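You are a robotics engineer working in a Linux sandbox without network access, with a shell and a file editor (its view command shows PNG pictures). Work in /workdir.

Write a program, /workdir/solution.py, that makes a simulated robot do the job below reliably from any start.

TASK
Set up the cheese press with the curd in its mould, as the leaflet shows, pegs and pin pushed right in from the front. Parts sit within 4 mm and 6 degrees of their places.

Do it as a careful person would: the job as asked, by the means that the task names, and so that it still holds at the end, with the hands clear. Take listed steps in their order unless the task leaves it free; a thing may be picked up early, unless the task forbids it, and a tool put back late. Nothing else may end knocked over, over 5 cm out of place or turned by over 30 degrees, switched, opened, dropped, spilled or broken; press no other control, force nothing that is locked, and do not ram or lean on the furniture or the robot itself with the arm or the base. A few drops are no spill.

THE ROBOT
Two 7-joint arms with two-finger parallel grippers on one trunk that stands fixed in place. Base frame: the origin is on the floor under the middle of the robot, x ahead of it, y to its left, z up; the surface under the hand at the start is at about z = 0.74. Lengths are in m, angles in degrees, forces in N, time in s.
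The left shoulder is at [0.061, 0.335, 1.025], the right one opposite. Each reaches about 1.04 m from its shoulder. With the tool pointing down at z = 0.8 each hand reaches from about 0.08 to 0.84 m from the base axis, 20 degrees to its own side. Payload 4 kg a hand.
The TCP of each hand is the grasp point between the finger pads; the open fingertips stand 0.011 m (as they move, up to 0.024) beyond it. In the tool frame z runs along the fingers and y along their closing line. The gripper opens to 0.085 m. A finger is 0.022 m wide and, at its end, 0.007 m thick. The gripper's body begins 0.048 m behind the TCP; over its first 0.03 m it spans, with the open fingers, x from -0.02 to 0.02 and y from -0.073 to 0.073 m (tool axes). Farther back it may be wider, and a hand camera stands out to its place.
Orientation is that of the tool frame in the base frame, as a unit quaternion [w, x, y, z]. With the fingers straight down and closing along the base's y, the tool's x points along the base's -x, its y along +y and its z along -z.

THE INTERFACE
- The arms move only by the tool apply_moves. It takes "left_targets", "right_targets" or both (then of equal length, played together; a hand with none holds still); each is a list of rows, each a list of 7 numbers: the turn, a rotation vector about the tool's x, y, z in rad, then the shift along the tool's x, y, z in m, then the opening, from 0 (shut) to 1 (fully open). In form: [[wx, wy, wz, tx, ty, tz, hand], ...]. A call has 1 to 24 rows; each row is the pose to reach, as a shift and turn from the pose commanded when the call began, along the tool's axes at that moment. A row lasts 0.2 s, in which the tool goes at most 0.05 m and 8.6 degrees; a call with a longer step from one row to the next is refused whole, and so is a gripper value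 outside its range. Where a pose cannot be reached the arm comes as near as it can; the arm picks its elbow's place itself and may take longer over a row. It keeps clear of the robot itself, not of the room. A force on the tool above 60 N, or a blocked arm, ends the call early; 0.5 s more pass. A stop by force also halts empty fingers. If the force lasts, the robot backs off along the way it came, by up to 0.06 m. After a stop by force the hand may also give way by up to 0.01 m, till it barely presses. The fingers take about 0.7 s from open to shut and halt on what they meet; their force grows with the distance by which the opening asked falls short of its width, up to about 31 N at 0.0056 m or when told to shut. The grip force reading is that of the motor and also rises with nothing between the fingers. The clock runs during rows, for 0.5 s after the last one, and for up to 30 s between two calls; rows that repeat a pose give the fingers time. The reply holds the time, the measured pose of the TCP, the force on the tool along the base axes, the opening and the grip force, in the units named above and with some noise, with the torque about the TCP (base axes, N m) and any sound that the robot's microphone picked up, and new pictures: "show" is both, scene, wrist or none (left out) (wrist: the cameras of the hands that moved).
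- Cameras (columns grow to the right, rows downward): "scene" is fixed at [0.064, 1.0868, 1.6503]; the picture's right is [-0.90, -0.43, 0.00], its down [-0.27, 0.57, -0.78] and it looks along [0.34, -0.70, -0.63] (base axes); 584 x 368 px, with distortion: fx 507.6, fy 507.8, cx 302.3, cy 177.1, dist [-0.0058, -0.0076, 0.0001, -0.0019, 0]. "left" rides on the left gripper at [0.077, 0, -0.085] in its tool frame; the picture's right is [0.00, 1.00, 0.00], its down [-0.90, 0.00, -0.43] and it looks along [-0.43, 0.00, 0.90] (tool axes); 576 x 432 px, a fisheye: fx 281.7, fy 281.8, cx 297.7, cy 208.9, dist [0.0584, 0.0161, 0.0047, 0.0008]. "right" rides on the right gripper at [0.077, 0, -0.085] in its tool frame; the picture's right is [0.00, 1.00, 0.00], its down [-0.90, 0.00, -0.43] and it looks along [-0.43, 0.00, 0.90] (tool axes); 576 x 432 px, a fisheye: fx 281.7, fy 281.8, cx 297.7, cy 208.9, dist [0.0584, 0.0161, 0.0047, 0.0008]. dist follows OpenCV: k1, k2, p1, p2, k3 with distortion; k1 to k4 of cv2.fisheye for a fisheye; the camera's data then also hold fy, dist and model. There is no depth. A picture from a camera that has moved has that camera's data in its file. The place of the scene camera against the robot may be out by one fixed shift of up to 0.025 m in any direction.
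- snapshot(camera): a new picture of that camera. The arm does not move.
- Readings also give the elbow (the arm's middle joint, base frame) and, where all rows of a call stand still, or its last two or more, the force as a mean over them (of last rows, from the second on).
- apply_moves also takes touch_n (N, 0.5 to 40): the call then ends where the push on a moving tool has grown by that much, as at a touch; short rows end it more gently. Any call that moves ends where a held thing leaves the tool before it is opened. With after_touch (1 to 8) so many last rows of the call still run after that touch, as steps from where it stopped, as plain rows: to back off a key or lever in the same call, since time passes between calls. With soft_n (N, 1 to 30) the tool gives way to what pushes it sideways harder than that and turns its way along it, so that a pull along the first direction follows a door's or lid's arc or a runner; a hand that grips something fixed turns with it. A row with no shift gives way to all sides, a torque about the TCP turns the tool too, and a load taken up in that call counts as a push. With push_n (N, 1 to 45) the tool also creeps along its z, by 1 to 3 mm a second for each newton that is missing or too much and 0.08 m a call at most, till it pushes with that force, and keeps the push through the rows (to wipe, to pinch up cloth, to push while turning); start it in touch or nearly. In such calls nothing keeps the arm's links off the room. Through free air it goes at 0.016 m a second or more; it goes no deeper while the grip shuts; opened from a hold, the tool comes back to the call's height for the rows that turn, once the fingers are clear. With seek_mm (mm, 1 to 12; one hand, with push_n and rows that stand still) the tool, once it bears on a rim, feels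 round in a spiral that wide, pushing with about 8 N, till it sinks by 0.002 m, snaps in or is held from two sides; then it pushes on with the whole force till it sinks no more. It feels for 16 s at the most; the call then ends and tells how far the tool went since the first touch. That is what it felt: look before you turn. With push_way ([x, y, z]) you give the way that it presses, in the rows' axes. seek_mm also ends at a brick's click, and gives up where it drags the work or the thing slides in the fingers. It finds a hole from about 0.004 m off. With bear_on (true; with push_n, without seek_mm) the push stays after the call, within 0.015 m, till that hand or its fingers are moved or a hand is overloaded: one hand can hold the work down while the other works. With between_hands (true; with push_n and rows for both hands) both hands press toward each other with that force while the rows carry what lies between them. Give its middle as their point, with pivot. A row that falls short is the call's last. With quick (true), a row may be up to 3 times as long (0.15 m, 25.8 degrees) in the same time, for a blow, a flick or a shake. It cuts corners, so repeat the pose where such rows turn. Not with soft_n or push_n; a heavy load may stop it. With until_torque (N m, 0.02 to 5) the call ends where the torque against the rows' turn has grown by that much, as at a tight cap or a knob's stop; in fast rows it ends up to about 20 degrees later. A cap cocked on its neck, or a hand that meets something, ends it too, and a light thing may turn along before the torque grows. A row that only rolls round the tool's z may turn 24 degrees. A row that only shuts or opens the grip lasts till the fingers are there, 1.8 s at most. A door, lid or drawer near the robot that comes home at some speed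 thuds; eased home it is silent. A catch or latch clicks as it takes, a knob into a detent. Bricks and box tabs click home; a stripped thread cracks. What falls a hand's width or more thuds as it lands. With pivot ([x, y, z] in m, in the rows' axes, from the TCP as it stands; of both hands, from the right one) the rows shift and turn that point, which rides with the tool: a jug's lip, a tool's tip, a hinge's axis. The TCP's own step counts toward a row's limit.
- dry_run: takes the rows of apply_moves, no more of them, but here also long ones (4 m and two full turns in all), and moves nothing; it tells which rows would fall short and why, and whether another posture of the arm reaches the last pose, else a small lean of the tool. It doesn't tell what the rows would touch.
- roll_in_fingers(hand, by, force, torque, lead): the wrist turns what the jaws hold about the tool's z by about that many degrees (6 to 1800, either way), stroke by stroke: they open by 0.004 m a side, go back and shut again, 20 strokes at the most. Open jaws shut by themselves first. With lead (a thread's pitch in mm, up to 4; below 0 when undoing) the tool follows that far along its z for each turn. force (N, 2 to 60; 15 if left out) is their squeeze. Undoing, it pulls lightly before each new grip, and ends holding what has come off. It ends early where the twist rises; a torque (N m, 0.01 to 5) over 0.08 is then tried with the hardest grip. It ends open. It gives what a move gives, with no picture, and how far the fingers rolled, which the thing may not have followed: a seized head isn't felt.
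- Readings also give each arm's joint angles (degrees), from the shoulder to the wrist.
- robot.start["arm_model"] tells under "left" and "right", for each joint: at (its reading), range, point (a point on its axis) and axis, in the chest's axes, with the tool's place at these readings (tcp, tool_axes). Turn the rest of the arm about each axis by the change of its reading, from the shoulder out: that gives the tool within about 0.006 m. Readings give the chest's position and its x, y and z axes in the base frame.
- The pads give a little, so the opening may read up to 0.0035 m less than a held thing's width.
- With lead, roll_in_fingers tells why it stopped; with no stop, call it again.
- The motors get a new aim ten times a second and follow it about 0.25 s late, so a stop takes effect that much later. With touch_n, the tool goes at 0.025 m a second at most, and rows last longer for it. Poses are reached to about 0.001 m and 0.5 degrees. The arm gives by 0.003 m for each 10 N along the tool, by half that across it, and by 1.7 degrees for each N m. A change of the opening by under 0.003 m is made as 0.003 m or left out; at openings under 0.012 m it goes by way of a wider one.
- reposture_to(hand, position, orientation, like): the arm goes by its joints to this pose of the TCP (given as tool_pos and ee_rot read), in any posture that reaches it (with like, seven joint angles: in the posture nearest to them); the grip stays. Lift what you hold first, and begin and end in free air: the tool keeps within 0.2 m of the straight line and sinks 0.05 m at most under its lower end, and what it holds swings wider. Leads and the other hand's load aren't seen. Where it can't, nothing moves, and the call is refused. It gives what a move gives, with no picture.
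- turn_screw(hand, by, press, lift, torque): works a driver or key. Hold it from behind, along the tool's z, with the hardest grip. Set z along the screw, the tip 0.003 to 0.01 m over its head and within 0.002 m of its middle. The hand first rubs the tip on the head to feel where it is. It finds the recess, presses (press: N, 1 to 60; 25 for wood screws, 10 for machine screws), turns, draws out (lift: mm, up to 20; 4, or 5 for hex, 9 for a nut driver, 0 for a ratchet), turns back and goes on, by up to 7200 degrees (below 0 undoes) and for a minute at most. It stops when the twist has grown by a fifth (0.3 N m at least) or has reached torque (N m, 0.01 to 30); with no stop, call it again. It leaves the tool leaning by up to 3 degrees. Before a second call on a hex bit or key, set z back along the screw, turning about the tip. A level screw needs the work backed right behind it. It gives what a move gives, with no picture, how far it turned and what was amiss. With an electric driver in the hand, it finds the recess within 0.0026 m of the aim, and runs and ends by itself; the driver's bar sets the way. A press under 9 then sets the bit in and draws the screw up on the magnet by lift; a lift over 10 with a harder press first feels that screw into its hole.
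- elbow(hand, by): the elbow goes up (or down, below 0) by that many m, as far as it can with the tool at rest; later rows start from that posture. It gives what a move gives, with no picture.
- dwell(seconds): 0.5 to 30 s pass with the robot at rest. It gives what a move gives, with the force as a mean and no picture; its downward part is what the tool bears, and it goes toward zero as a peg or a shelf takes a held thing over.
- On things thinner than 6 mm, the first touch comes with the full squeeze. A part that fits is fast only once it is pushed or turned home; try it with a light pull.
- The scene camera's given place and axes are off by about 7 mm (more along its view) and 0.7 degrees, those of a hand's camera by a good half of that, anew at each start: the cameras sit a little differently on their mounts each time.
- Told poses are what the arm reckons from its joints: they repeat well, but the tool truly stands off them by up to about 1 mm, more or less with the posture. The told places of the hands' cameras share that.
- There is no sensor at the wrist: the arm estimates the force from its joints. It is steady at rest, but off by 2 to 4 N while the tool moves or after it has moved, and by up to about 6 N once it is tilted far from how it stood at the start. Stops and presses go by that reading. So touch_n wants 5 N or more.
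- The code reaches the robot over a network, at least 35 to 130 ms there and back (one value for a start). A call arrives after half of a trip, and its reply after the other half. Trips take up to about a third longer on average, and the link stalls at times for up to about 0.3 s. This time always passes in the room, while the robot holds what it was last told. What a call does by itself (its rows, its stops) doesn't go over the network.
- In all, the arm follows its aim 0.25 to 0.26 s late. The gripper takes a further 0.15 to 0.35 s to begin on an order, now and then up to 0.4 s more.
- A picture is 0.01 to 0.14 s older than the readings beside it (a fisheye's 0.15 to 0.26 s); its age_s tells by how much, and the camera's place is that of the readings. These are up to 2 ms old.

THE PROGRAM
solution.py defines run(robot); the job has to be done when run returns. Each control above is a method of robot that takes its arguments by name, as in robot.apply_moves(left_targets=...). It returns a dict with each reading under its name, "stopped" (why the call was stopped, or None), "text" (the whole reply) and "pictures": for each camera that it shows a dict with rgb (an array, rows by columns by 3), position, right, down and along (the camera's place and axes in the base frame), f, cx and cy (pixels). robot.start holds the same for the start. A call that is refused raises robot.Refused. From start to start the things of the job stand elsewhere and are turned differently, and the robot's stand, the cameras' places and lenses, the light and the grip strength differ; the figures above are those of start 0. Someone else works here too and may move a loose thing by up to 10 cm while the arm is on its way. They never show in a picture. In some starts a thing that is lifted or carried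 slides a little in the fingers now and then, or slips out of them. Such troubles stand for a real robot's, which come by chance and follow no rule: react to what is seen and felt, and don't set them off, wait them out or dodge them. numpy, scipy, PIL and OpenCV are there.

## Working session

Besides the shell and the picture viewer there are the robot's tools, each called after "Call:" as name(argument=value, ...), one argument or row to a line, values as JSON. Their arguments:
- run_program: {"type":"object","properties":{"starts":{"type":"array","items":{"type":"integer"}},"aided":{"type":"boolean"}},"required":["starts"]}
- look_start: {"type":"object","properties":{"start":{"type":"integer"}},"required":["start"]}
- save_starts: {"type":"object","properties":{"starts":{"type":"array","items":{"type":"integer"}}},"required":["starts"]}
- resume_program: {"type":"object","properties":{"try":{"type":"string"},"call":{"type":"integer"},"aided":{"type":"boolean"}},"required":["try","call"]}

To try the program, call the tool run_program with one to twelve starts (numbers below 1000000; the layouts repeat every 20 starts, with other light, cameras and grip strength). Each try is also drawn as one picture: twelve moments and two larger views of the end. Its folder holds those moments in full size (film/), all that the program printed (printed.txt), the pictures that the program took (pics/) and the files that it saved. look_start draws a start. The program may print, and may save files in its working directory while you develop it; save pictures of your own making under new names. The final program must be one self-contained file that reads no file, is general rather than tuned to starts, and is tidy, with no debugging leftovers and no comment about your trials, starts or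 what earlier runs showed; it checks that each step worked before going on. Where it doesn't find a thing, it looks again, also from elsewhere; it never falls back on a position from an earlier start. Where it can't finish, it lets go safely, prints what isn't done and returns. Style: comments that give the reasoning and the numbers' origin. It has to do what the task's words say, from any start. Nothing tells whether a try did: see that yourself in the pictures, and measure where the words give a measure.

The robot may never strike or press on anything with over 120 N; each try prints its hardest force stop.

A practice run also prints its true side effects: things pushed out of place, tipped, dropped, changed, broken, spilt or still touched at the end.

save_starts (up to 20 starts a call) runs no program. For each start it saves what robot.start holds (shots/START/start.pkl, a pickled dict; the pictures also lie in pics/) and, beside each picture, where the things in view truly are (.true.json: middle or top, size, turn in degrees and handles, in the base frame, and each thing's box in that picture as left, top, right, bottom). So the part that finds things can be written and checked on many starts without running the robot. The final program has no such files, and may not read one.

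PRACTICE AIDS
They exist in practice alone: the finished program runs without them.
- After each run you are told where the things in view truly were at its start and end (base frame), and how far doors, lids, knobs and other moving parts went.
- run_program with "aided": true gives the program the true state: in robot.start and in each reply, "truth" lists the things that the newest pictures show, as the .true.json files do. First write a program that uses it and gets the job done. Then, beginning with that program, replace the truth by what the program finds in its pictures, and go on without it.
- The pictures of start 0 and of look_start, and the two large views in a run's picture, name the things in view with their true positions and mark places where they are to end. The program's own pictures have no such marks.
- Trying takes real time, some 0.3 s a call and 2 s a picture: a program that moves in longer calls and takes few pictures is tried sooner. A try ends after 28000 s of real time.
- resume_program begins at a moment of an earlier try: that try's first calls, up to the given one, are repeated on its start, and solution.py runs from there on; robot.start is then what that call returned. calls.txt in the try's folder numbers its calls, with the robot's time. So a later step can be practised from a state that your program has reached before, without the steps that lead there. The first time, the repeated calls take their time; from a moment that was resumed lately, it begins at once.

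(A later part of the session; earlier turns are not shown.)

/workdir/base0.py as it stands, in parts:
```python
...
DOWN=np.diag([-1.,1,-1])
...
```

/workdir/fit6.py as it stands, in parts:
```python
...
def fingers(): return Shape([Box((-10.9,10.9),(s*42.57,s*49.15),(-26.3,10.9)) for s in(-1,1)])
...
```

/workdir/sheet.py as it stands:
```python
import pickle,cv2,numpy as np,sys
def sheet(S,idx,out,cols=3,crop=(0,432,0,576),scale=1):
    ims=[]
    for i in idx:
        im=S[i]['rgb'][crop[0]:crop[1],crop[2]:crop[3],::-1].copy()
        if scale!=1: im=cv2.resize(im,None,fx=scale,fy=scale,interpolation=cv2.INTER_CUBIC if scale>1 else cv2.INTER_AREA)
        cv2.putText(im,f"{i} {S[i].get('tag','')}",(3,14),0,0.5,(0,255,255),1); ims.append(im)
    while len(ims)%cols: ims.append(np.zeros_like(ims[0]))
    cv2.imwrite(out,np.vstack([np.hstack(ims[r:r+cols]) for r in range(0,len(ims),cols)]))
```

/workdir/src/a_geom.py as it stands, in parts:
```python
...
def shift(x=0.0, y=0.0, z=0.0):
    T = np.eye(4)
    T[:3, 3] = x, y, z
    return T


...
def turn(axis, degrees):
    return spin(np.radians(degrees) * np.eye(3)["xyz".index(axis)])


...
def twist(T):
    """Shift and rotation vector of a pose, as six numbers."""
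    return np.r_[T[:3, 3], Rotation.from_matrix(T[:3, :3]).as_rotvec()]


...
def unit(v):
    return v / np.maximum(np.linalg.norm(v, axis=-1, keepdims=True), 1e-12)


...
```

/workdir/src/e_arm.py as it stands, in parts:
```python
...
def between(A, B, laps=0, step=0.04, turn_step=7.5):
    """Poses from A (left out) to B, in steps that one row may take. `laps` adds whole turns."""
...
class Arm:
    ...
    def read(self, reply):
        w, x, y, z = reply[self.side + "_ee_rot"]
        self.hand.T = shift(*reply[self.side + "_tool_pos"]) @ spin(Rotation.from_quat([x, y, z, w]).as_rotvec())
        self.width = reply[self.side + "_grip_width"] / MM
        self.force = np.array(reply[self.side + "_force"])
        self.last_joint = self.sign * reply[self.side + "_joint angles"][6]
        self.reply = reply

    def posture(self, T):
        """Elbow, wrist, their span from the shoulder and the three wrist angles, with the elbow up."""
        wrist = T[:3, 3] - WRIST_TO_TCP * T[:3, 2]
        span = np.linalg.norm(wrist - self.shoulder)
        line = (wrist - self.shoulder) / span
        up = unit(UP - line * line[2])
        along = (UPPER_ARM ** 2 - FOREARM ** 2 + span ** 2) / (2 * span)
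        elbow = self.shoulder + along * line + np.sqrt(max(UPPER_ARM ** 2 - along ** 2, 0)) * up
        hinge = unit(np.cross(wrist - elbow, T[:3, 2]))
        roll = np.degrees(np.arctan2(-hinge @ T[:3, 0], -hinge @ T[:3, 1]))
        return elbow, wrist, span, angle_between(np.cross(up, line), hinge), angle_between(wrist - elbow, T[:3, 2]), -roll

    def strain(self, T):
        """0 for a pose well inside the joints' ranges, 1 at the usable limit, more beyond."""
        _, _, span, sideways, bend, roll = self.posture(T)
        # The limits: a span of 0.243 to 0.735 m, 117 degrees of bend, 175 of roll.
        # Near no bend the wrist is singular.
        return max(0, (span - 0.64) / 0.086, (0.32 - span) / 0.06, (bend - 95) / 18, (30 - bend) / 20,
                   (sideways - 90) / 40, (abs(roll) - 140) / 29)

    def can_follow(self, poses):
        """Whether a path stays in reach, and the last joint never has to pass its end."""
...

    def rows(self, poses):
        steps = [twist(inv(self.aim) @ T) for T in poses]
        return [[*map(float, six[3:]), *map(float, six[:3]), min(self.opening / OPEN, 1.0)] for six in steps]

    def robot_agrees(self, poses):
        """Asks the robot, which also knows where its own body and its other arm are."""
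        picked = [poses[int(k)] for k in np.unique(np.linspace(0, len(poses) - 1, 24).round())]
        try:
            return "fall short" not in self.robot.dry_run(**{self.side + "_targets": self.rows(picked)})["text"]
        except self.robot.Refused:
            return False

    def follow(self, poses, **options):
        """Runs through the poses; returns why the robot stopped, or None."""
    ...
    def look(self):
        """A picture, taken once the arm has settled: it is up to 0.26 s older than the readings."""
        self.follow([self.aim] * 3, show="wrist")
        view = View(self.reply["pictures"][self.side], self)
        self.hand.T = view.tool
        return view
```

View /workdir/tmp/m.png

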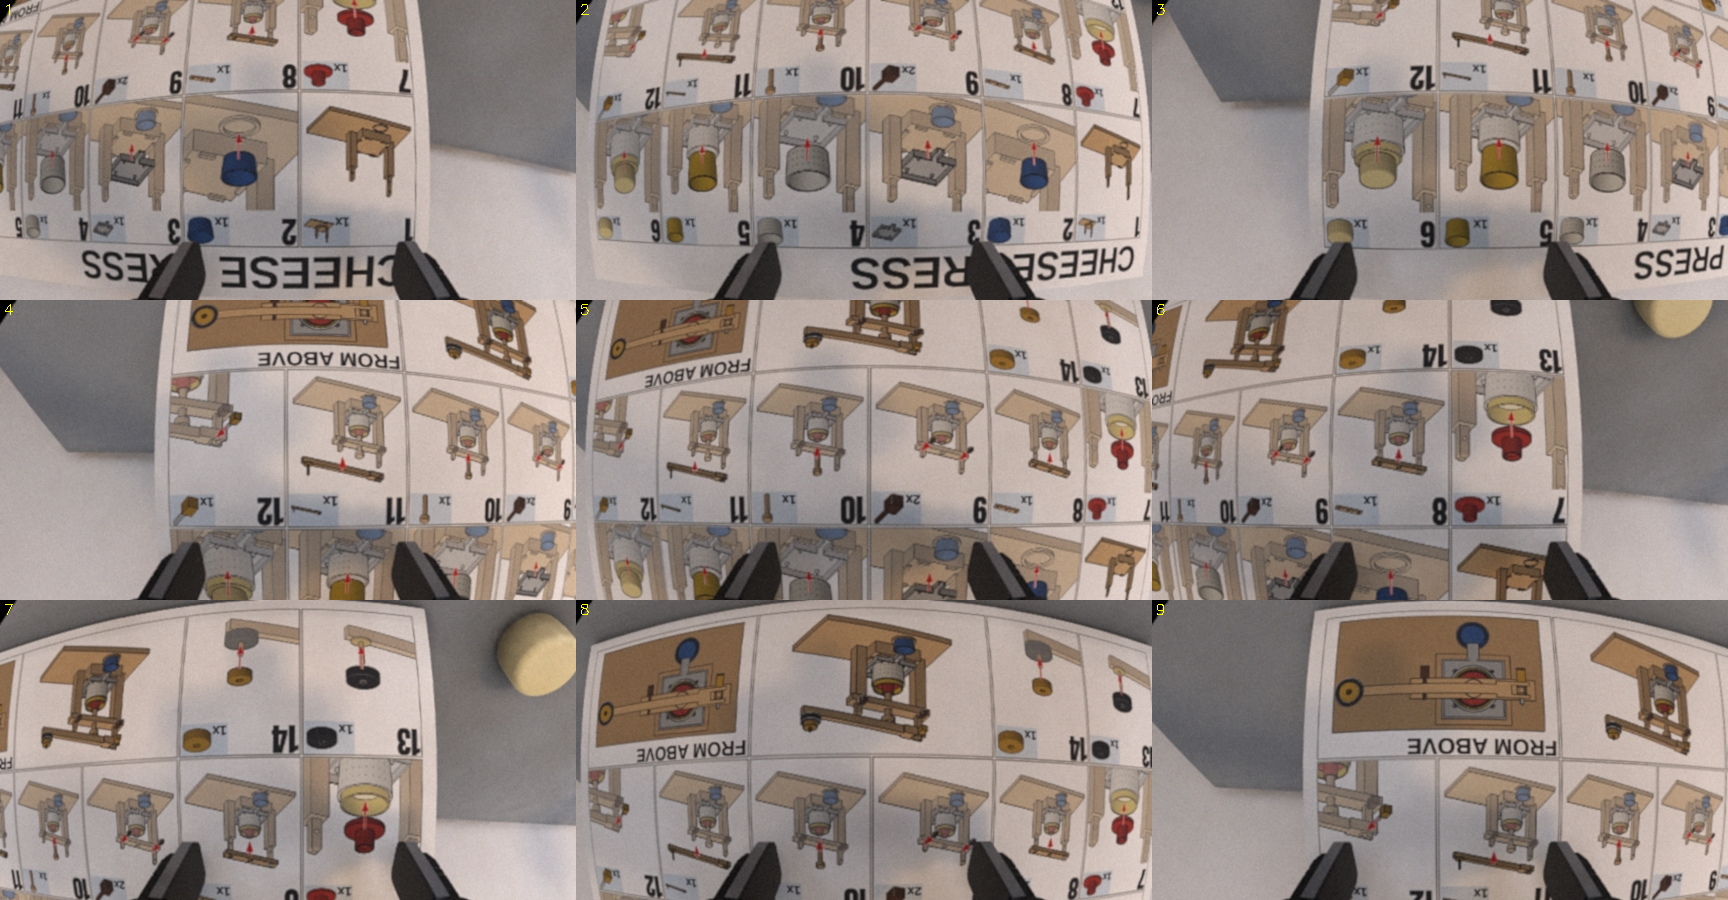

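View /workdir/tmp/m2.png

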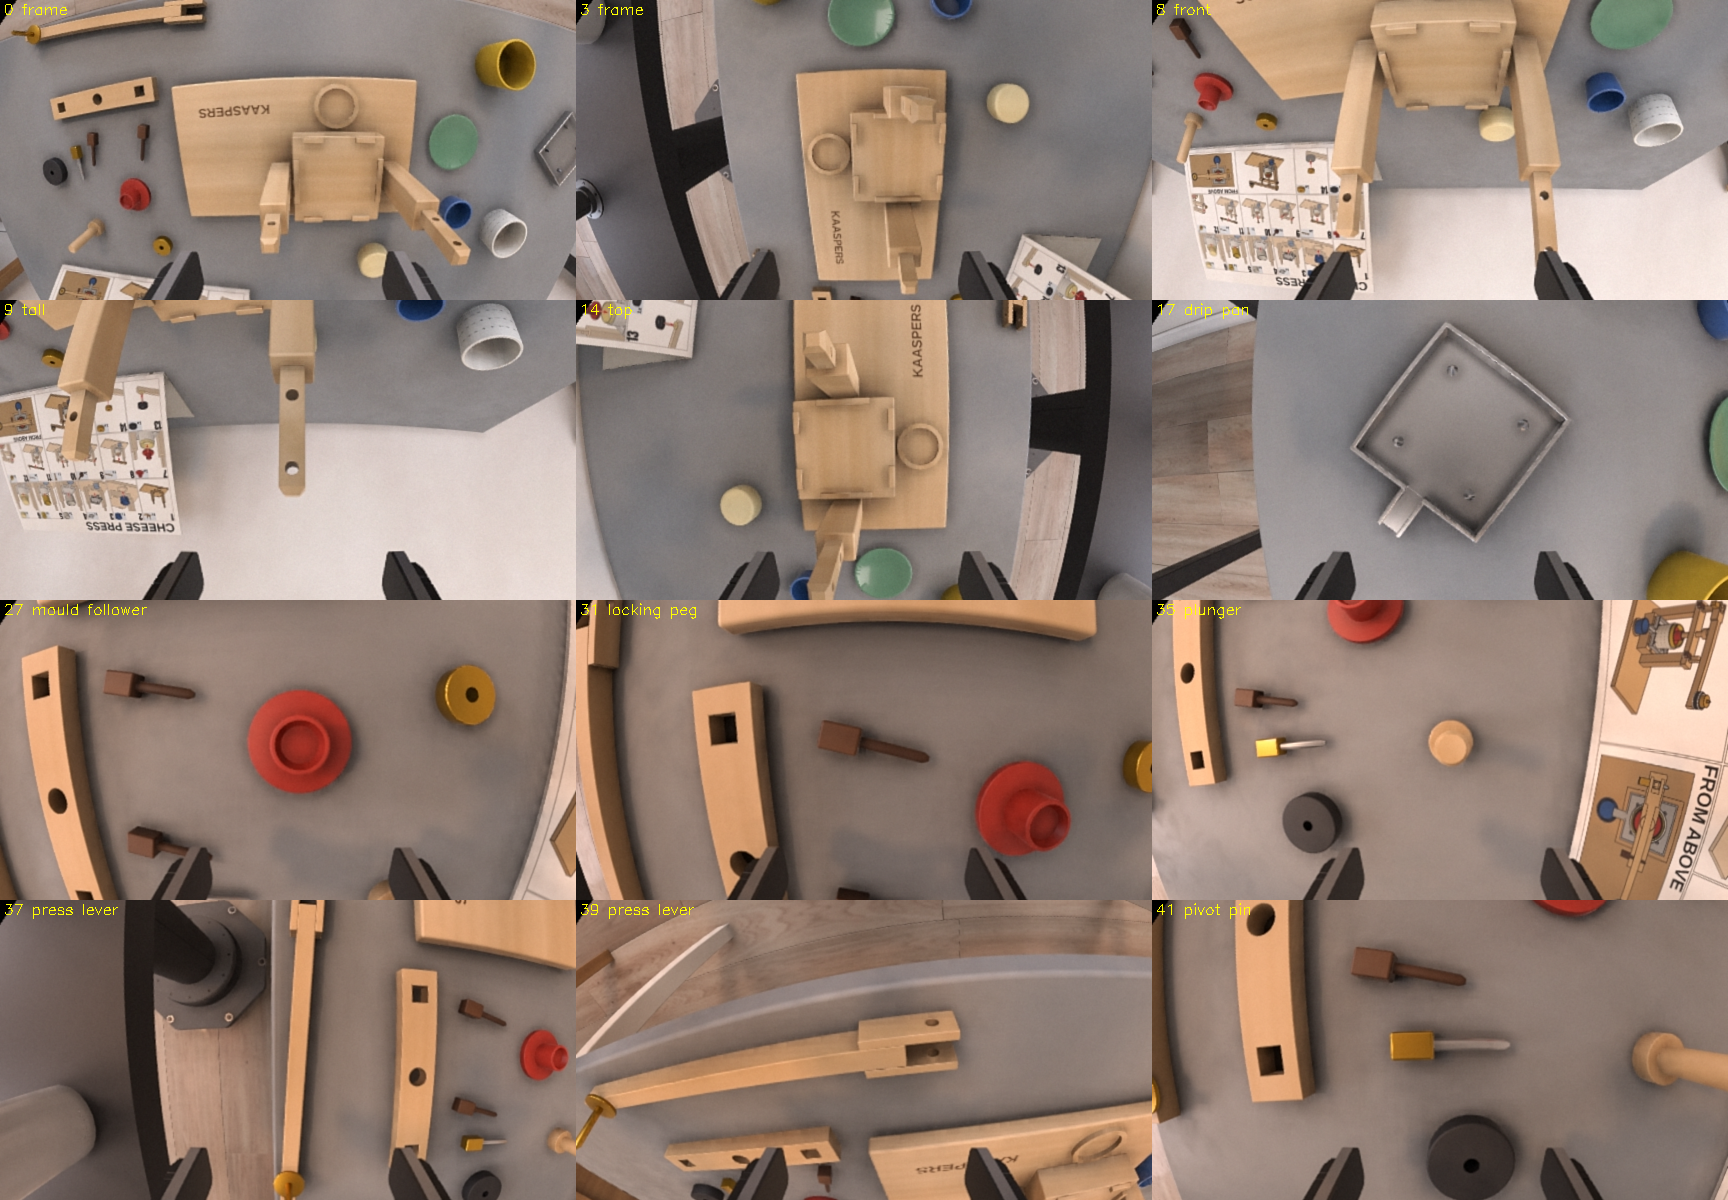

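```bash
cd /workdir
sed -i 's/angle_between(wrist - elbow, T\[:3, 2\]), -roll/angle_between(wrist - elbow, T[:3, 2]), roll/' src/e_arm.py
cat > build.py <<'EOF'
"""python3 build.py [hook.py ...] [-o out]: concatenates src/*.py (and dev hooks) into solution.py"""
import glob, sys
args=sys.argv[1:]; out='solution.py'
if '-o' in args: k=args.index('-o'); out=args[k+1]; del args[k:k+2]
text=''.join(open(f).read() for f in sorted(glob.glob('/workdir/src/*.py'))+args)
compile(text,out,'exec'); open('/workdir/'+out,'w').write(text); print(out,len(text.splitlines()),'lines')
EOF
python3 - <<'EOF'
import pickle,glob,numpy as np
np.set_printoptions(precision=3,suppress=True,linewidth=200)
for i in range(20):
    s=pickle.load(open(f'/workdir/shots/{i}/start.pkl','rb'))
    print(i,s['left_tool_pos'],s['left_ee_rot'],s['right_tool_pos'],s['right_ee_rot'],s['left_joint angles'],s['right_joint angles'],s['chest position'],s['left_grip_width'])
print(s.keys()); print({k:v for k,v in s['pictures']['left'].items() if k!='rgb'})
print(s['arm_model']['left'])
EOF
```

```text
0 [0.4456, 0.1123, 1.0815] [0.0, 0.0, 1.0, 0.0] [0.429, -0.1659, 1.0994] [0.0, 0.0, 1.0, 0.0] [10.5, 20.4, -27.9, 77.4, 9.4, 84.5, 142.2] [-9.0, 17.5, -45.7, 81.4, 12.5, 86.3, 143.8] [-0.0001, 0.0002, 1.0249] 0.0852
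1 [0.4454, 0.113, 1.0915] [0.0, 0.0, 1.0, 0.0] [0.4715, -0.2696, 1.0479] [0.0, -0.001, 1.0, 0.0] [10.8, 20.1, -27.6, 75.8, 9.2, 86.2, 142.4] [-36.8, 32.8, -75.3, 86.8, 31.7, 84.9, 141.0] [-0.0001, -0.0002, 1.0248] 0.0851
2 [0.4531, 0.0786, 1.0599] [0.0, 0.0, 1.0, 0.0] [0.46, -0.2896, 1.1048] [0.001, 0.0, 1.0, 0.0] [20.1, 23.0, -19.3, 76.3, 7.5, 81.9, 141.1] [-40.9, 27.8, -76.0, 80.4, 27.0, 92.1, 147.7] [0.0, -0.0001, 1.0246] 0.0853
3 [0.482, 0.2514, 1.0435] [0.0, -0.001, 1.0, 0.0] [0.5016, -0.2076, 1.0061] [0.0, -0.001, 1.0, 0.0] [-32.4, 34.1, -73.5, 85.0, 32.6, 85.0, 138.8] [-18.5, 32.6, -56.3, 84.7, 27.4, 77.3, 140.5] [0.0, 0.0001, 1.025] 0.0853
4 [0.4526, 0.082, 1.1065] [0.0, 0.0, 1.0, -0.001] [0.5066, -0.407, 1.0336] [0.0, -0.001, 1.0, 0.0] [19.9, 22.2, -19.6, 69.0, 7.2, 89.9, 141.9] [29.4, 29.2, 63.5, 84.8, -26.1, 82.0, -145.1] [-0.0, -0.0001, 1.0248] 0.0852
5 [0.4154, 0.198, 1.0751] [0.0, -0.001, 1.0, 0.0] [0.4115, -0.2046, 1.0841] [0.001, 0.0, 1.0, 0.002] [-3.0, 11.4, -28.6, 89.9, 5.5, 80.1, 153.9] [-32.1, 21.3, -72.6, 88.7, 20.3, 84.8, 138.8] [0.0001, -0.0, 1.0248] 0.0853
6 [0.5144, 0.1742, 1.0187] [0.001, 0.0, 1.0, 0.0] [0.4273, -0.1692, 1.096] [0.0, -0.001, 1.0, 0.0] [-1.1, 28.3, -32.5, 79.0, 15.2, 77.0, 148.4] [-10.0, 17.2, -46.2, 82.3, 12.4, 85.7, 144.2] [-0.0, -0.0, 1.0248] 0.0853
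7 [0.4926, 0.2296, 1.0624] [0.0, 0.0, 1.0, 0.0] [0.4393, -0.1352, 1.0643] [0.0, -0.001, 1.0, 0.0] [-16.8, 24.8, -46.3, 79.7, 17.8, 82.9, 150.9] [-1.3, 20.8, -41.2, 82.9, 13.7, 81.3, 140.1] [-0.0001, -0.0, 1.0249] 0.085
8 [0.4446, 0.1176, 1.0826] [0.0, -0.001, 1.0, 0.0] [0.484, -0.2476, 1.024] [0.002, -0.002, 1.0, 0.0] [12.3, 19.4, -24.1, 78.0, 7.8, 84.3, 144.0] [-30.5, 33.2, -68.8, 87.4, 31.2, 80.7, 140.0] [0.0002, -0.0002, 1.0247] 0.0852
9 [0.4401, 0.1329, 1.0742] [0.0, 0.0, 1.0, -0.001] [0.4919, -0.2314, 1.0113] [0.001, 0.0, 1.0, 0.0] [6.1, 18.8, -30.1, 81.3, 9.3, 82.4, 143.9] [-25.0, 32.5, -62.1, 86.9, 29.1, 78.1, 140.6] [0.0001, 0.0001, 1.0247] 0.0851
10 [0.5149, 0.1746, 1.0458] [0.0, 0.0, 1.0, 0.0] [0.4841, -0.2481, 1.0152] [0.002, -0.001, 1.0, -0.001] [-0.7, 27.3, -32.0, 75.1, 14.2, 81.5, 149.4] [-27.9, 30.2, -61.4, 88.6, 27.1, 77.2, 143.8] [-0.0002, 0.0, 1.0248] 0.0851
11 [0.5022, 0.208, 1.0156] [0.0, -0.001, 1.0, 0.0] [0.4393, -0.1357, 1.0442] [0.0, -0.001, 1.0, 0.0] [-10.6, 27.2, -40.5, 83.6, 17.9, 75.7, 148.7] [0.4, 20.7, -37.9, 86.0, 12.8, 77.6, 140.8] [-0.0002, -0.0001, 1.0246] 0.0853
12 [0.5177, 0.1654, 1.0166] [0.0, -0.001, 1.0, 0.0] [0.4632, -0.283, 1.0639] [0.0, -0.001, 1.0, 0.0] [3.2, 28.2, -26.9, 78.0, 12.7, 76.7, 149.7] [-41.1, 33.7, -81.4, 86.2, 33.3, 88.5, 140.4] [0.0, 0.0, 1.0248] 0.0851
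13 [0.376, -0.011, 1.012] [0.0, 0.0, 1.0, 0.0] [0.4447, -0.415, 1.0444] [0.0, -0.001, 1.0, 0.0] [45.3, 23.0, -2.5, 83.8, 1.0, 73.2, 132.0] [42.4, 27.8, 83.7, 94.4, -27.8, 83.2, -135.8] [-0.0001, -0.0003, 1.0248] 0.0852
14 [0.4546, 0.0715, 1.0319] [0.0, -0.001, 1.0, 0.0] [0.4804, -0.2525, 1.0183] [-0.001, 0.0, 1.0, -0.001] [23.4, 24.1, -14.9, 79.4, 6.2, 77.3, 141.5] [-29.6, 30.5, -63.5, 88.8, 27.7, 78.1, 143.4] [-0.0, -0.0, 1.0249] 0.0852
15 [0.4501, 0.0953, 1.0552] [0.0, 0.0, 1.0, 0.0] [0.4753, -0.2647, 1.0288] [0.001, 0.0, 1.0, -0.001] [15.8, 22.0, -22.8, 79.2, 8.5, 80.5, 141.5] [-34.9, 32.7, -71.9, 88.7, 31.4, 81.4, 140.9] [0.0, 0.0001, 1.0249] 0.085
16 [0.4363, 0.1461, 1.0931] [0.0, -0.002, 1.0, 0.0] [0.4592, -0.2911, 1.0961] [0.001, 0.0, 1.0, 0.001] [-2.2, 18.8, -40.3, 79.8, 12.1, 85.7, 142.4] [-42.2, 29.3, -78.6, 82.1, 28.6, 91.3, 146.0] [-0.0001, -0.0, 1.0247] 0.0851
17 [0.448, 0.1032, 1.0371] [0.0, -0.001, 1.0, 0.0] [0.5429, -0.3638, 1.0042] [0.001, -0.002, 1.0, 0.0] [7.6, 23.6, -34.1, 82.6, 13.3, 77.8, 137.7] [27.5, 31.9, 53.3, 82.3, -25.7, 78.4, -153.2] [-0.0, 0.0, 1.025] 0.0853
18 [0.5382, 0.075, 1.0231] [0.0, -0.001, 1.0, 0.0] [0.4273, -0.3359, 1.0948] [0.002, -0.001, 1.0, 0.0] [14.8, 35.8, -26.0, 64.0, 14.9, 83.3, 141.8] [118.1, -33.6, 81.1, 91.1, 33.3, 93.9, 143.9] [-0.0, 0.0001, 1.0248] 0.0851
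19 [0.4183, 0.1897, 1.1094] [-0.002, 0.0, 1.0, 0.0] [0.4985, -0.2162, 1.0137] [0.0, 0.0, 1.0, 0.0] [-0.7, 11.7, -27.7, 83.1, 5.3, 86.6, 153.2] [-18.6, 30.4, -53.4, 84.7, 24.6, 77.2, 143.5] [0.0001, 0.0, 1.0248] 0.0852
dict_keys(['stopped', 'text', 'time_s', 'left_tool_pos', 'left_ee_rot', 'left_force', 'left_torque', 'left_grip_width', 'left_grasp_force', 'left_joint angles', 'left_elbow', 'right_tool_pos', 'right_ee_rot', 'right_force', 'right_torque', 'right_grip_width', 'right_grasp_force', 'right_joint angles', 'right_elbow', 'chest position', 'chest axes', 'pictures', 'arm_model'])
{'position': array([0.342, 0.19 , 1.193]), 'right': array([-0.002,  1.   ,  0.001]), 'down': array([0.904, 0.001, 0.427]), 'along': array([ 0.427,  0.002, -0.904]), 'f': 281.7, 'cx': 297.7, 'cy': 208.9, 'fy': 281.8, 'dist': array([0.058, 0.016, 0.005, 0.001]), 'model': 'fisheye', 'age_s': 0.238}
{'at': [-0.7, 11.7, -27.67, 83.11, 5.31, 86.65, 153.18], 'range': [[-175.0, 175.0], [-126.0, 126.0], [-175.0, 175.0], [2.0, 145.0], [-175.0, 175.0], [-117.0, 117.0], [-175.0, 175.0]], 'point': [[0.06, 0.33, -0.1284], [0.0599, 0.3354, 0.0], [0.1025, 0.3423, 0.206], [0.1423, 0.3371, 0.4126], [0.3252, 0.2376, 0.4005], [0.4195, 0.1898, 0.3941], [0.4189, 0.1895, 0.2266]], 'axis': [[0.0, 0.0, -1.0], [-0.0122, 0.9999, 0.0], [0.2027, 0.0025, 0.9792], [0.4439, 0.8911, -0.0941], [0.8909, -0.4502, -0.0609], [0.4509, 0.8926, -0.0017], [-0.0029, -0.0004, -1.0]], 'slides': [False, False, False, False, False, False, False], 'tcp': [0.4185, 0.1895, 0.0846], 'tool_axes': [[-1.0, -0.0004, 0.0029], [-0.0004, 1.0, -0.0004], [-0.0029, -0.0004, -1.0]]}
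```

```bash
cd /workdir; mkdir -p hooks
cat > src/f_bench.py <<'EOF'


def viewpoint(target, distance, yaw, tilt):
    """The tool pose that shows `target` in the upper part of the picture, clear of the fingers."""
    T = turn("z", yaw) @ turn("y", tilt) @ DOWN
    sight = T @ MOUNT @ turn("x", 12)
    return shift(*(np.asarray(target) - sight[:3, 3] - distance * sight[:3, 2])) @ T
EOF
cat > hooks/survey0.py <<'EOF'

import pickle
def run(robot):
    arms={s:Arm(robot,s) for s in HANDS}
    log=[(s,robot.start['pictures'][s],{k:v for k,v in robot.start.items() if k!='pictures'}) for s in HANDS]
    def go(arm,B):
        A=arm.aim
        A2=A.copy(); A2[2,3]=max(A[2,3],1.07)
        for laps in (0,1,-1):
            poses=between(A,A2)+between(A2,B,laps)
            if arm.can_follow(poses):
                ok=arm.robot_agrees(poses)
                if ok:
                    st=arm.follow(poses)
                    print(arm.side,np.round(B[:3,3],3),laps,st,round(arm.strain(B),2),np.round(arm.posture(B)[2:],2),arm.reply[arm.side+'_joint angles'])
                    return not st
                print('robot disagrees',arm.side,laps)
        print('no way',arm.side,np.round(B[:3,3],3))
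    def park(arm): go(arm,shift(0.36,0.52*arm.sign,1.10)@turn('z',180*arm.sign)@DOWN)
    def shot(arm,x,y,yaw,tilt):
        if go(arm,viewpoint((x,y*arm.sign,TABLE_Z),0.43,yaw*arm.sign,tilt)):
            arm.look(); log.append((arm.side,arm.reply['pictures'][arm.side],{k:v for k,v in arm.reply.items() if k!='pictures'}))
    L,R=arms['left'],arms['right']
    shot(L,0.40,0.44,70,10)
    shot(R,0.40,0.44,70,10)
    for arm in (R,L):
        shot(arm,0.52,0.08,90,22)
        shot(arm,0.66,0.2,180,25)
        shot(arm,0.54,0.3,270,2)
        park(arm)
    pickle.dump(log,open('survey.pkl','wb'))
EOF
python3 build.py hooks/survey0.py
```

```text
solution.py 746 lines
```

Call:
run_program(
  starts=[0,13,18],
  aided=true,
)

```text
start 0: the program ran to its end; ended at 46 s after 28 calls; force stops 0; side effects: none; picture: runs/008_start0/film.png
truly, at the start (base frame, m): cheese press frame middle [0.475, 0.019, 0.858], turned -89.0 degrees; whey cup middle [0.323, 0.235, 0.755], turned 8.0 degrees; drip pan middle [0.35, 0.38, 0.748], turned -86.0 degrees; cheese mould middle [0.621, 0.49, 0.765], turned -99.0 degrees; mould liner middle [0.58, 0.265, 0.769], turned 130.0 degrees; curd round middle [0.461, 0.533, 0.757], turned -132.0 degrees; mould follower middle [0.557, -0.198, 0.757], turned -173.0 degrees; guide bar middle [0.361, -0.341, 0.748], turned 98.0 degrees; locking peg middle [0.424, -0.178, 0.747], turned -97.0 degrees; locking peg middle [0.456, -0.222, 0.747], turned -68.0 degrees; plunger middle [0.577, -0.267, 0.781], turned -113.0 degrees; press lever middle [0.32, -0.039, 0.772], turned -96.0 degrees; pivot pin middle [0.51, -0.332, 0.747], turned -120.0 degrees; large press weight middle [0.595, -0.353, 0.748], turned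 118.0 degrees; small press weight middle [0.658, -0.125, 0.747], turned -50.0 degrees; curd saucer middle [0.47, 0.305, 0.744], turned -90.0 degrees
truly, at the end (base frame, m): cheese press frame middle [0.475, 0.019, 0.858], turned -89.0 degrees; whey cup middle [0.323, 0.235, 0.755], turned 8.0 degrees; drip pan middle [0.35, 0.38, 0.748], turned -86.0 degrees; cheese mould middle [0.621, 0.49, 0.765], turned -99.0 degrees; mould liner middle [0.58, 0.265, 0.769], turned 130.0 degrees; curd round middle [0.461, 0.533, 0.757], turned -132.0 degrees; mould follower middle [0.557, -0.198, 0.757], turned -173.0 degrees; guide bar middle [0.361, -0.341, 0.748], turned 98.0 degrees; locking peg middle [0.424, -0.178, 0.747], turned -97.0 degrees; locking peg middle [0.456, -0.222, 0.747], turned -68.0 degrees; plunger middle [0.577, -0.267, 0.781], turned -113.0 degrees; press lever middle [0.32, -0.039, 0.772], turned -96.0 degrees; pivot pin middle [0.51, -0.332, 0.747], turned -120.0 degrees; large press weight middle [0.595, -0.353, 0.748], turned 118.0 degrees; small press weight middle [0.658, -0.125, 0.747], turned -50.0 degrees; curd saucer middle [0.47, 0.305, 0.744], turned -90.0 degrees
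left [0.412 0.473 1.072] 0 None 0 [  0.54   6.82  87.19 137.71] [-30.0, 15.0, -2.6, 85.1, -6.3, 87.3, 137.9]
right [ 0.412 -0.473  1.072] 0 None 0 [   0.55    6.82   87.27 -137.64] [-43.5, 16.2, -21.2, 84.7, -1.5, 86.9, 132.6]
right [ 0.52  -0.183  1.058] 0 None 0 [  0.56  22.61  76.22 -90.84] [-13.4, 24.0, -26.4, 80.9, -11.6, 73.6, 82.5]
right [ 0.54  -0.2    1.052] 0 None 0 [ 0.49 11.91 47.44 27.37] [15.7, 10.6, -5.4, 99.2, 13.1, 47.2, -27.6]
right [ 0.54  -0.312  1.074] 0 None 0 [ 0.6   2.   85.17 94.23] [11.0, 23.3, 12.5, 72.2, -3.1, 84.8, -89.2]
right [ 0.36 -0.52  1.1 ] 0 None 0 [  0.52   0.    83.75 -31.57] [-22.3, 5.5, 11.9, 90.8, -1.4, 83.8, 34.5]
left [0.52  0.183 1.058] 0 None 0 [ 0.56 22.63 76.09 90.83] [-3.9, 22.3, -11.0, 81.1, -18.3, 75.3, 88.1]
left [0.54  0.2   1.052] 0 None 0 [  0.48  12.    47.42 -27.58] [26.1, 10.4, 6.9, 99.5, 9.7, 46.8, -24.7]
left [0.54  0.312 1.074] 0 None 0 [  0.6    2.    85.04 -94.3 ] [19.5, 24.4, 26.5, 72.0, -8.7, 85.9, -84.5]
left [0.36 0.52 1.1 ] 0 None 0 [ 0.52  0.   83.72 31.67] [-11.5, 5.6, 23.9, 91.1, -2.4, 83.8, 35.8]

start 13: the program ran to its end; ended at 42 s after 25 calls; force stops 0; side effects: none; picture: runs/008_start13/film.png
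truly, at the start (base frame, m): cheese press frame middle [0.518, -0.05, 0.858], turned 175.0 degrees; whey cup middle [0.262, 0.204, 0.755], turned -172.0 degrees; drip pan middle [0.327, 0.352, 0.748], turned 57.0 degrees; cheese mould middle [0.631, 0.315, 0.765], turned -90.0 degrees; mould liner middle [0.526, 0.188, 0.769], turned -151.0 degrees; curd round middle [0.368, 0.155, 0.761], turned -60.0 degrees; mould follower middle [0.434, -0.553, 0.757], turned -29.0 degrees; guide bar middle [0.355, -0.412, 0.748], turned -92.0 degrees; locking peg middle [0.517, -0.328, 0.747], turned -63.0 degrees; locking peg middle [0.426, -0.312, 0.747], turned -64.0 degrees; plunger middle [0.528, -0.443, 0.781], turned -62.0 degrees; press lever middle [0.26, -0.184, 0.772], turned -97.0 degrees; pivot pin middle [0.447, -0.447, 0.747], turned -68.0 degrees; large press weight middle [0.393, -0.239, 0.748], turned 151.0 degrees; small press weight middle [0.513, -0.609, 0.747], turned -74.0 degrees; curd saucer middle [0.368, 0.155, 0.744], turned -60.0 degrees
truly, at the end (base frame, m): cheese press frame middle [0.518, -0.05, 0.858], turned 175.0 degrees; whey cup middle [0.262, 0.204, 0.755], turned -172.0 degrees; drip pan middle [0.327, 0.352, 0.748], turned 57.0 degrees; cheese mould middle [0.631, 0.315, 0.765], turned -90.0 degrees; mould liner middle [0.526, 0.188, 0.769], turned -151.0 degrees; curd round middle [0.368, 0.155, 0.761], turned -60.0 degrees; mould follower middle [0.434, -0.553, 0.757], turned -29.0 degrees; guide bar middle [0.355, -0.412, 0.748], turned -92.0 degrees; locking peg middle [0.517, -0.328, 0.747], turned -63.0 degrees; locking peg middle [0.426, -0.312, 0.747], turned -64.0 degrees; plunger middle [0.528, -0.443, 0.781], turned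 -62.0 degrees; press lever middle [0.26, -0.184, 0.772], turned -97.0 degrees; pivot pin middle [0.447, -0.447, 0.747], turned -68.0 degrees; large press weight middle [0.393, -0.239, 0.748], turned 151.0 degrees; small press weight middle [0.513, -0.609, 0.747], turned -74.0 degrees
left [0.412 0.473 1.072] 0 None 0 [  0.54   6.76  87.19 138.13] [-4.9, 15.8, 30.7, 85.8, -13.7, 89.1, 146.4]
robot disagrees right 1
no way right [ 0.412 -0.473  1.072]
robot disagrees right 1
no way right [ 0.52  -0.183  1.058]
right [ 0.54  -0.2    1.052] 0 None 0 [ 0.48 12.   47.33 27.57] [54.4, 12.2, 42.2, 99.9, -2.8, 46.9, -13.2]
right [ 0.54  -0.312  1.074] 0 None 0 [ 0.6   2.   84.85 94.19] [36.9, 30.8, 60.0, 72.9, -24.4, 89.8, -71.0]
right [ 0.36 -0.52  1.1 ] 0 None 0 [  0.52   0.    83.71 -32.06] [10.9, 6.2, 49.7, 91.9, -4.8, 83.9, 38.9]
left [0.52  0.183 1.058] 0 None 0 [ 0.56 22.64 76.01 91.1 ] [19.6, 22.1, 24.1, 82.4, -31.6, 80.1, 99.3]
left [0.54  0.2   1.052] 0 None 0 [  0.48  11.95  47.3  -27.45] [57.7, 12.3, 46.2, 100.5, -4.1, 46.4, -11.8]
left [0.54  0.312 1.074] 0 None 0 [  0.6    2.    84.83 -94.09] [38.4, 31.6, 63.3, 73.4, -26.2, 90.2, -69.7]
left [0.36 0.52 1.1 ] 0 None 0 [ 0.52  0.   83.71 32.19] [13.0, 6.3, 52.0, 92.0, -5.0, 83.9, 39.3]

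start 18: the program ran to its end; ended at 48 s after 28 calls; force stops 0; side effects: none; picture: runs/008_start18/film.png
truly, at the start (base frame, m): cheese press frame middle [0.427, -0.004, 0.858], turned -88.0 degrees; whey cup middle [0.324, 0.234, 0.755], turned -118.0 degrees; drip pan middle [0.375, 0.362, 0.748], turned -88.0 degrees; cheese mould middle [0.577, 0.352, 0.765], turned 68.0 degrees; mould liner middle [0.675, 0.004, 0.769], turned -155.0 degrees; curd round middle [0.482, 0.507, 0.757], turned 124.0 degrees; mould follower middle [0.317, -0.249, 0.757], turned -179.0 degrees; guide bar middle [0.267, -0.399, 0.748], turned 81.0 degrees; locking peg middle [0.435, -0.239, 0.747], turned -76.0 degrees; locking peg middle [0.499, -0.336, 0.747], turned -88.0 degrees; plunger middle [0.577, -0.317, 0.781], turned -118.0 degrees; press lever middle [0.264, -0.025, 0.772], turned -82.0 degrees; pivot pin middle [0.446, -0.385, 0.747], turned -117.0 degrees; large press weight middle [0.501, -0.458, 0.748], turned 143.0 degrees; small press weight middle [0.562, -0.223, 0.747], turned 76.0 degrees; curd saucer middle [0.42, 0.255, 0.744], turned -90.0 degrees
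truly, at the end (base frame, m): cheese press frame middle [0.427, -0.004, 0.858], turned -88.0 degrees; whey cup middle [0.324, 0.234, 0.755], turned -118.0 degrees; drip pan middle [0.375, 0.362, 0.748], turned -88.0 degrees; cheese mould middle [0.577, 0.352, 0.765], turned 68.0 degrees; mould liner middle [0.675, 0.004, 0.769], turned -155.0 degrees; curd round middle [0.482, 0.507, 0.757], turned 124.0 degrees; mould follower middle [0.317, -0.249, 0.757], turned -179.0 degrees; guide bar middle [0.267, -0.399, 0.748], turned 81.0 degrees; locking peg middle [0.435, -0.239, 0.747], turned -76.0 degrees; locking peg middle [0.499, -0.336, 0.747], turned -88.0 degrees; plunger middle [0.577, -0.317, 0.781], turned -118.0 degrees; press lever middle [0.264, -0.025, 0.772], turned -82.0 degrees; pivot pin middle [0.446, -0.385, 0.747], turned -117.0 degrees; large press weight middle [0.501, -0.458, 0.748], turned 143.0 degrees; small press weight middle [0.562, -0.223, 0.747], turned 76.0 degrees; curd saucer middle [0.42, 0.255, 0.744], turned -90.0 degrees
left [0.412 0.473 1.072] 0 None 0 [  0.54   6.81  87.2  137.77] [-32.6, 15.4, -6.6, 84.6, -5.1, 87.5, 136.8]
right [ 0.412 -0.473  1.072] 0 None 0 [   0.54    6.66   87.37 -138.92] [101.6, -31.7, 99.9, 86.6, 21.5, 91.0, 108.4]
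right [ 0.52  -0.183  1.058] 0 None 0 [  0.56  22.64  76.2  -91.84] [142.5, -33.8, 113.0, 83.1, 10.8, 73.1, 64.5]
right [ 0.54  -0.2    1.052] 0 None 0 [ 0.48 11.54 47.04 26.43] [156.5, -13.9, 129.7, 100.4, 26.8, 49.9, -37.4]
right [ 0.54  -0.312  1.074] 0 None 0 [ 0.6   2.01 84.7  93.37] [156.2, -27.2, 138.5, 72.7, 19.6, 86.9, -105.6]
right [ 0.36 -0.52  1.1 ] 0 None 0 [  0.52   0.    83.76 -33.11] [90.5, -8.6, 117.1, 92.1, 7.8, 83.9, 25.9]
left [0.52  0.183 1.058] 0 None 0 [ 0.56 22.63 76.08 90.85] [-5.8, 22.8, -14.4, 80.7, -16.8, 75.2, 86.9]
left [0.54  0.2   1.052] 0 None 0 [  0.48  12.    47.42 -27.58] [23.3, 10.4, 4.0, 99.4, 9.8, 46.7, -24.7]
left [0.54  0.312 1.074] 0 None 0 [  0.6    2.    85.02 -94.28] [18.2, 24.0, 24.2, 72.4, -7.7, 85.2, -85.0]
left [0.36 0.52 1.1 ] 0 None 0 [ 0.52  0.   83.73 31.74] [-13.2, 5.5, 21.9, 91.0, -2.2, 83.8, 35.6]
```

```bash
cd /workdir; python3 -c "
import pickle
from sheet import sheet
for r in ('008_start18',):
    L=pickle.load(open(f'runs/{r}/survey.pkl','rb'))
    S=[dict(p,tag=s) for s,p,_ in L]
    sheet(S,range(len(S)),'tmp/m.png',3,crop=(0,330,0,576))
"
```

```text
(no output)
```

View /workdir/tmp/m.png

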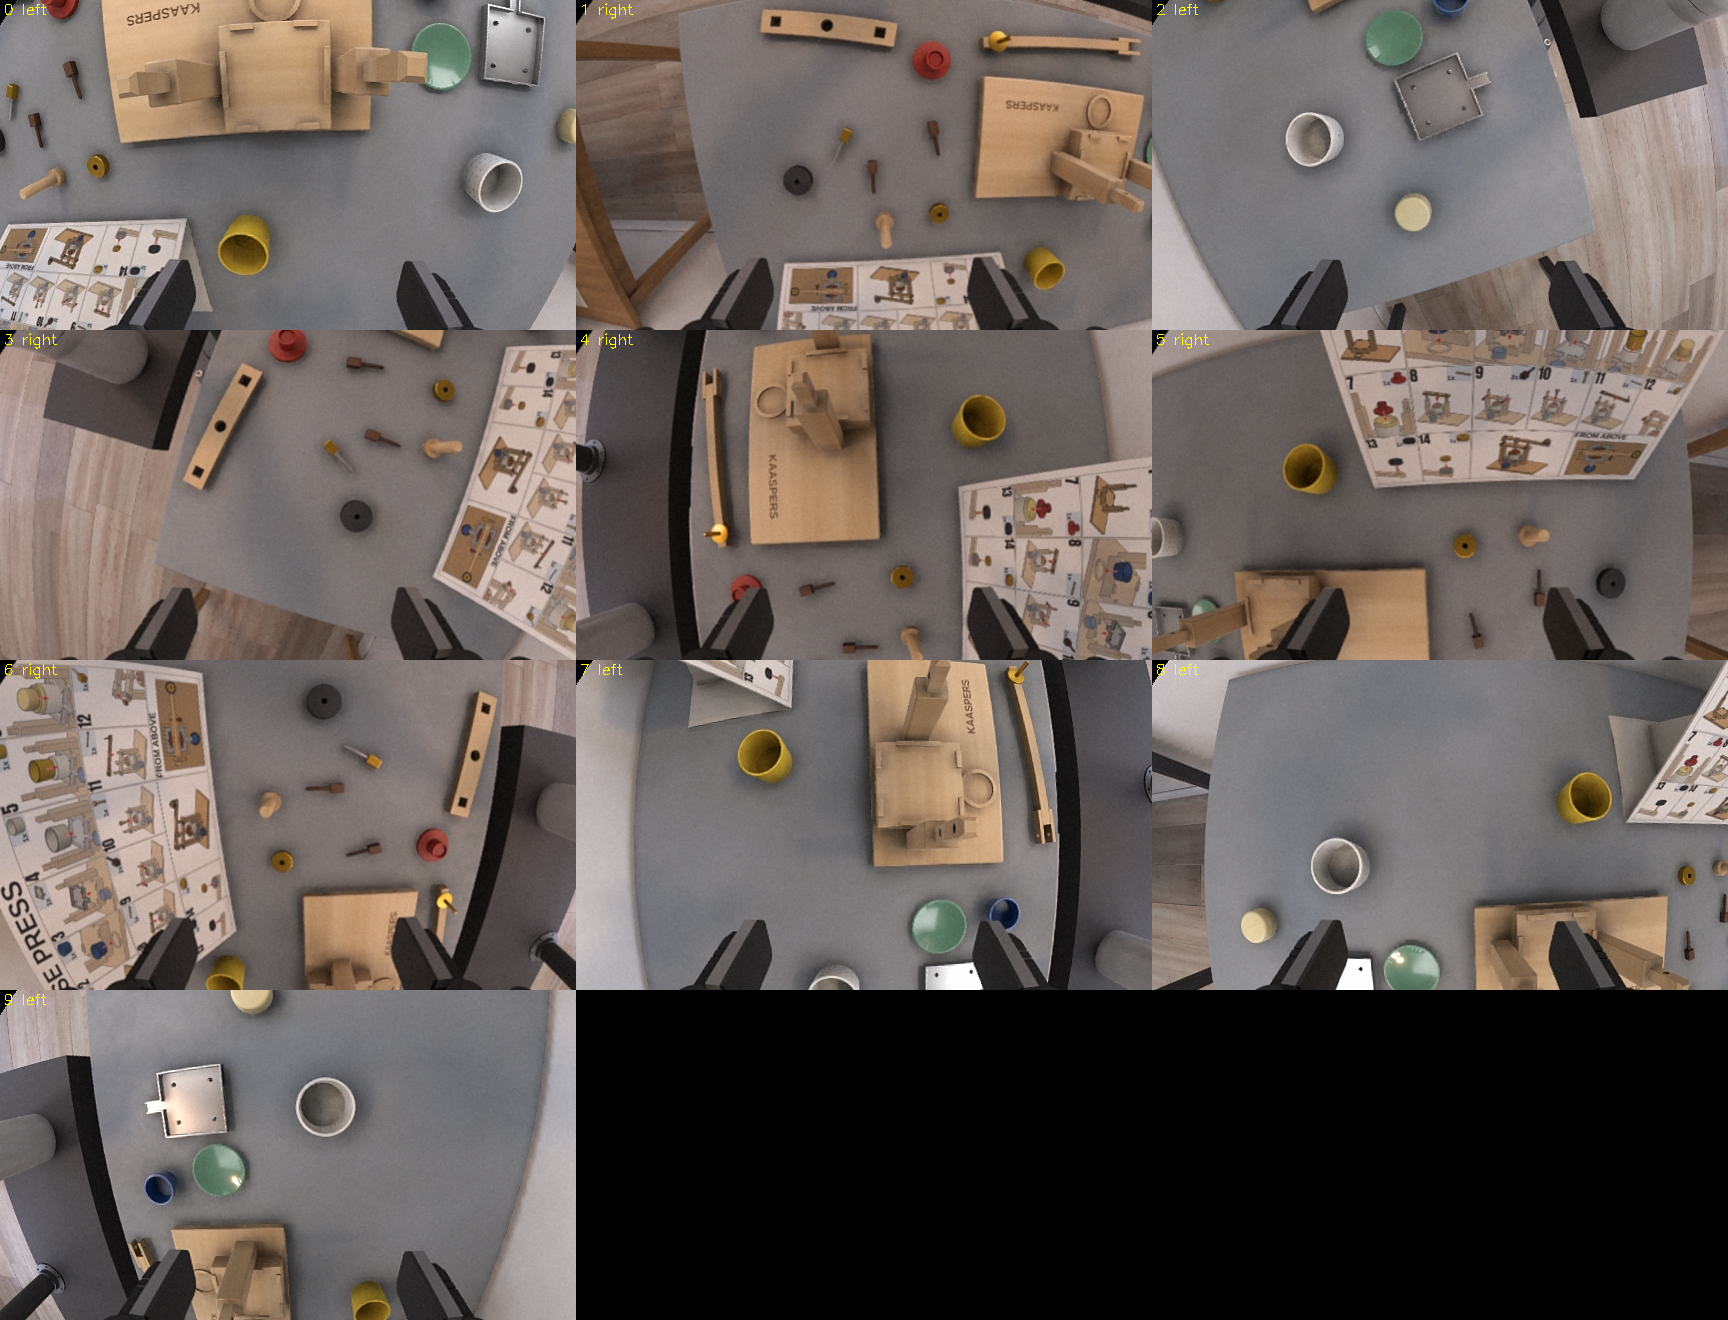

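```bash
cd /workdir
python3 - <<'EOF'
import re
s=open('src/e_arm.py').read()
old=s[s.index("    def rows(self, poses):"):s.index("    def robot_agrees")]
new='''    def rows(self, poses):
        rows, last = [], np.zeros(3)
        for T in poses:
            six = twist(inv(self.aim) @ T)
            # Past half a turn, the rotation vector has to keep growing instead of flipping over.
            last = min(six[3:], six[3:] - 2 * np.pi * unit(six[3:]), key=lambda v: np.linalg.norm(v - last))
            rows.append([*map(float, last), *map(float, six[:3]), min(self.opening / OPEN, 1.0)])
        return rows

'''
s=s.replace(old,new)
open('src/e_arm.py','w').write(s)
h=open('hooks/survey0.py').read()
h=h.replace("print('robot disagrees',arm.side,laps)","print('robot disagrees',arm.side,laps,robot.dry_run(**{arm.side+'_targets':arm.rows([poses[int(k)] for k in np.unique(np.linspace(0,len(poses)-1,24).round())])})['text'])")
h=h.replace("print(arm.side,np.round(B[:3,3],3),laps,st,","st and print(arm.side,np.round(B[:3,3],3),laps,st,")
open('hooks/survey0.py','w').write(h)
EOF
python3 build.py hooks/survey0.py
```

```text
solution.py 751 lines
```

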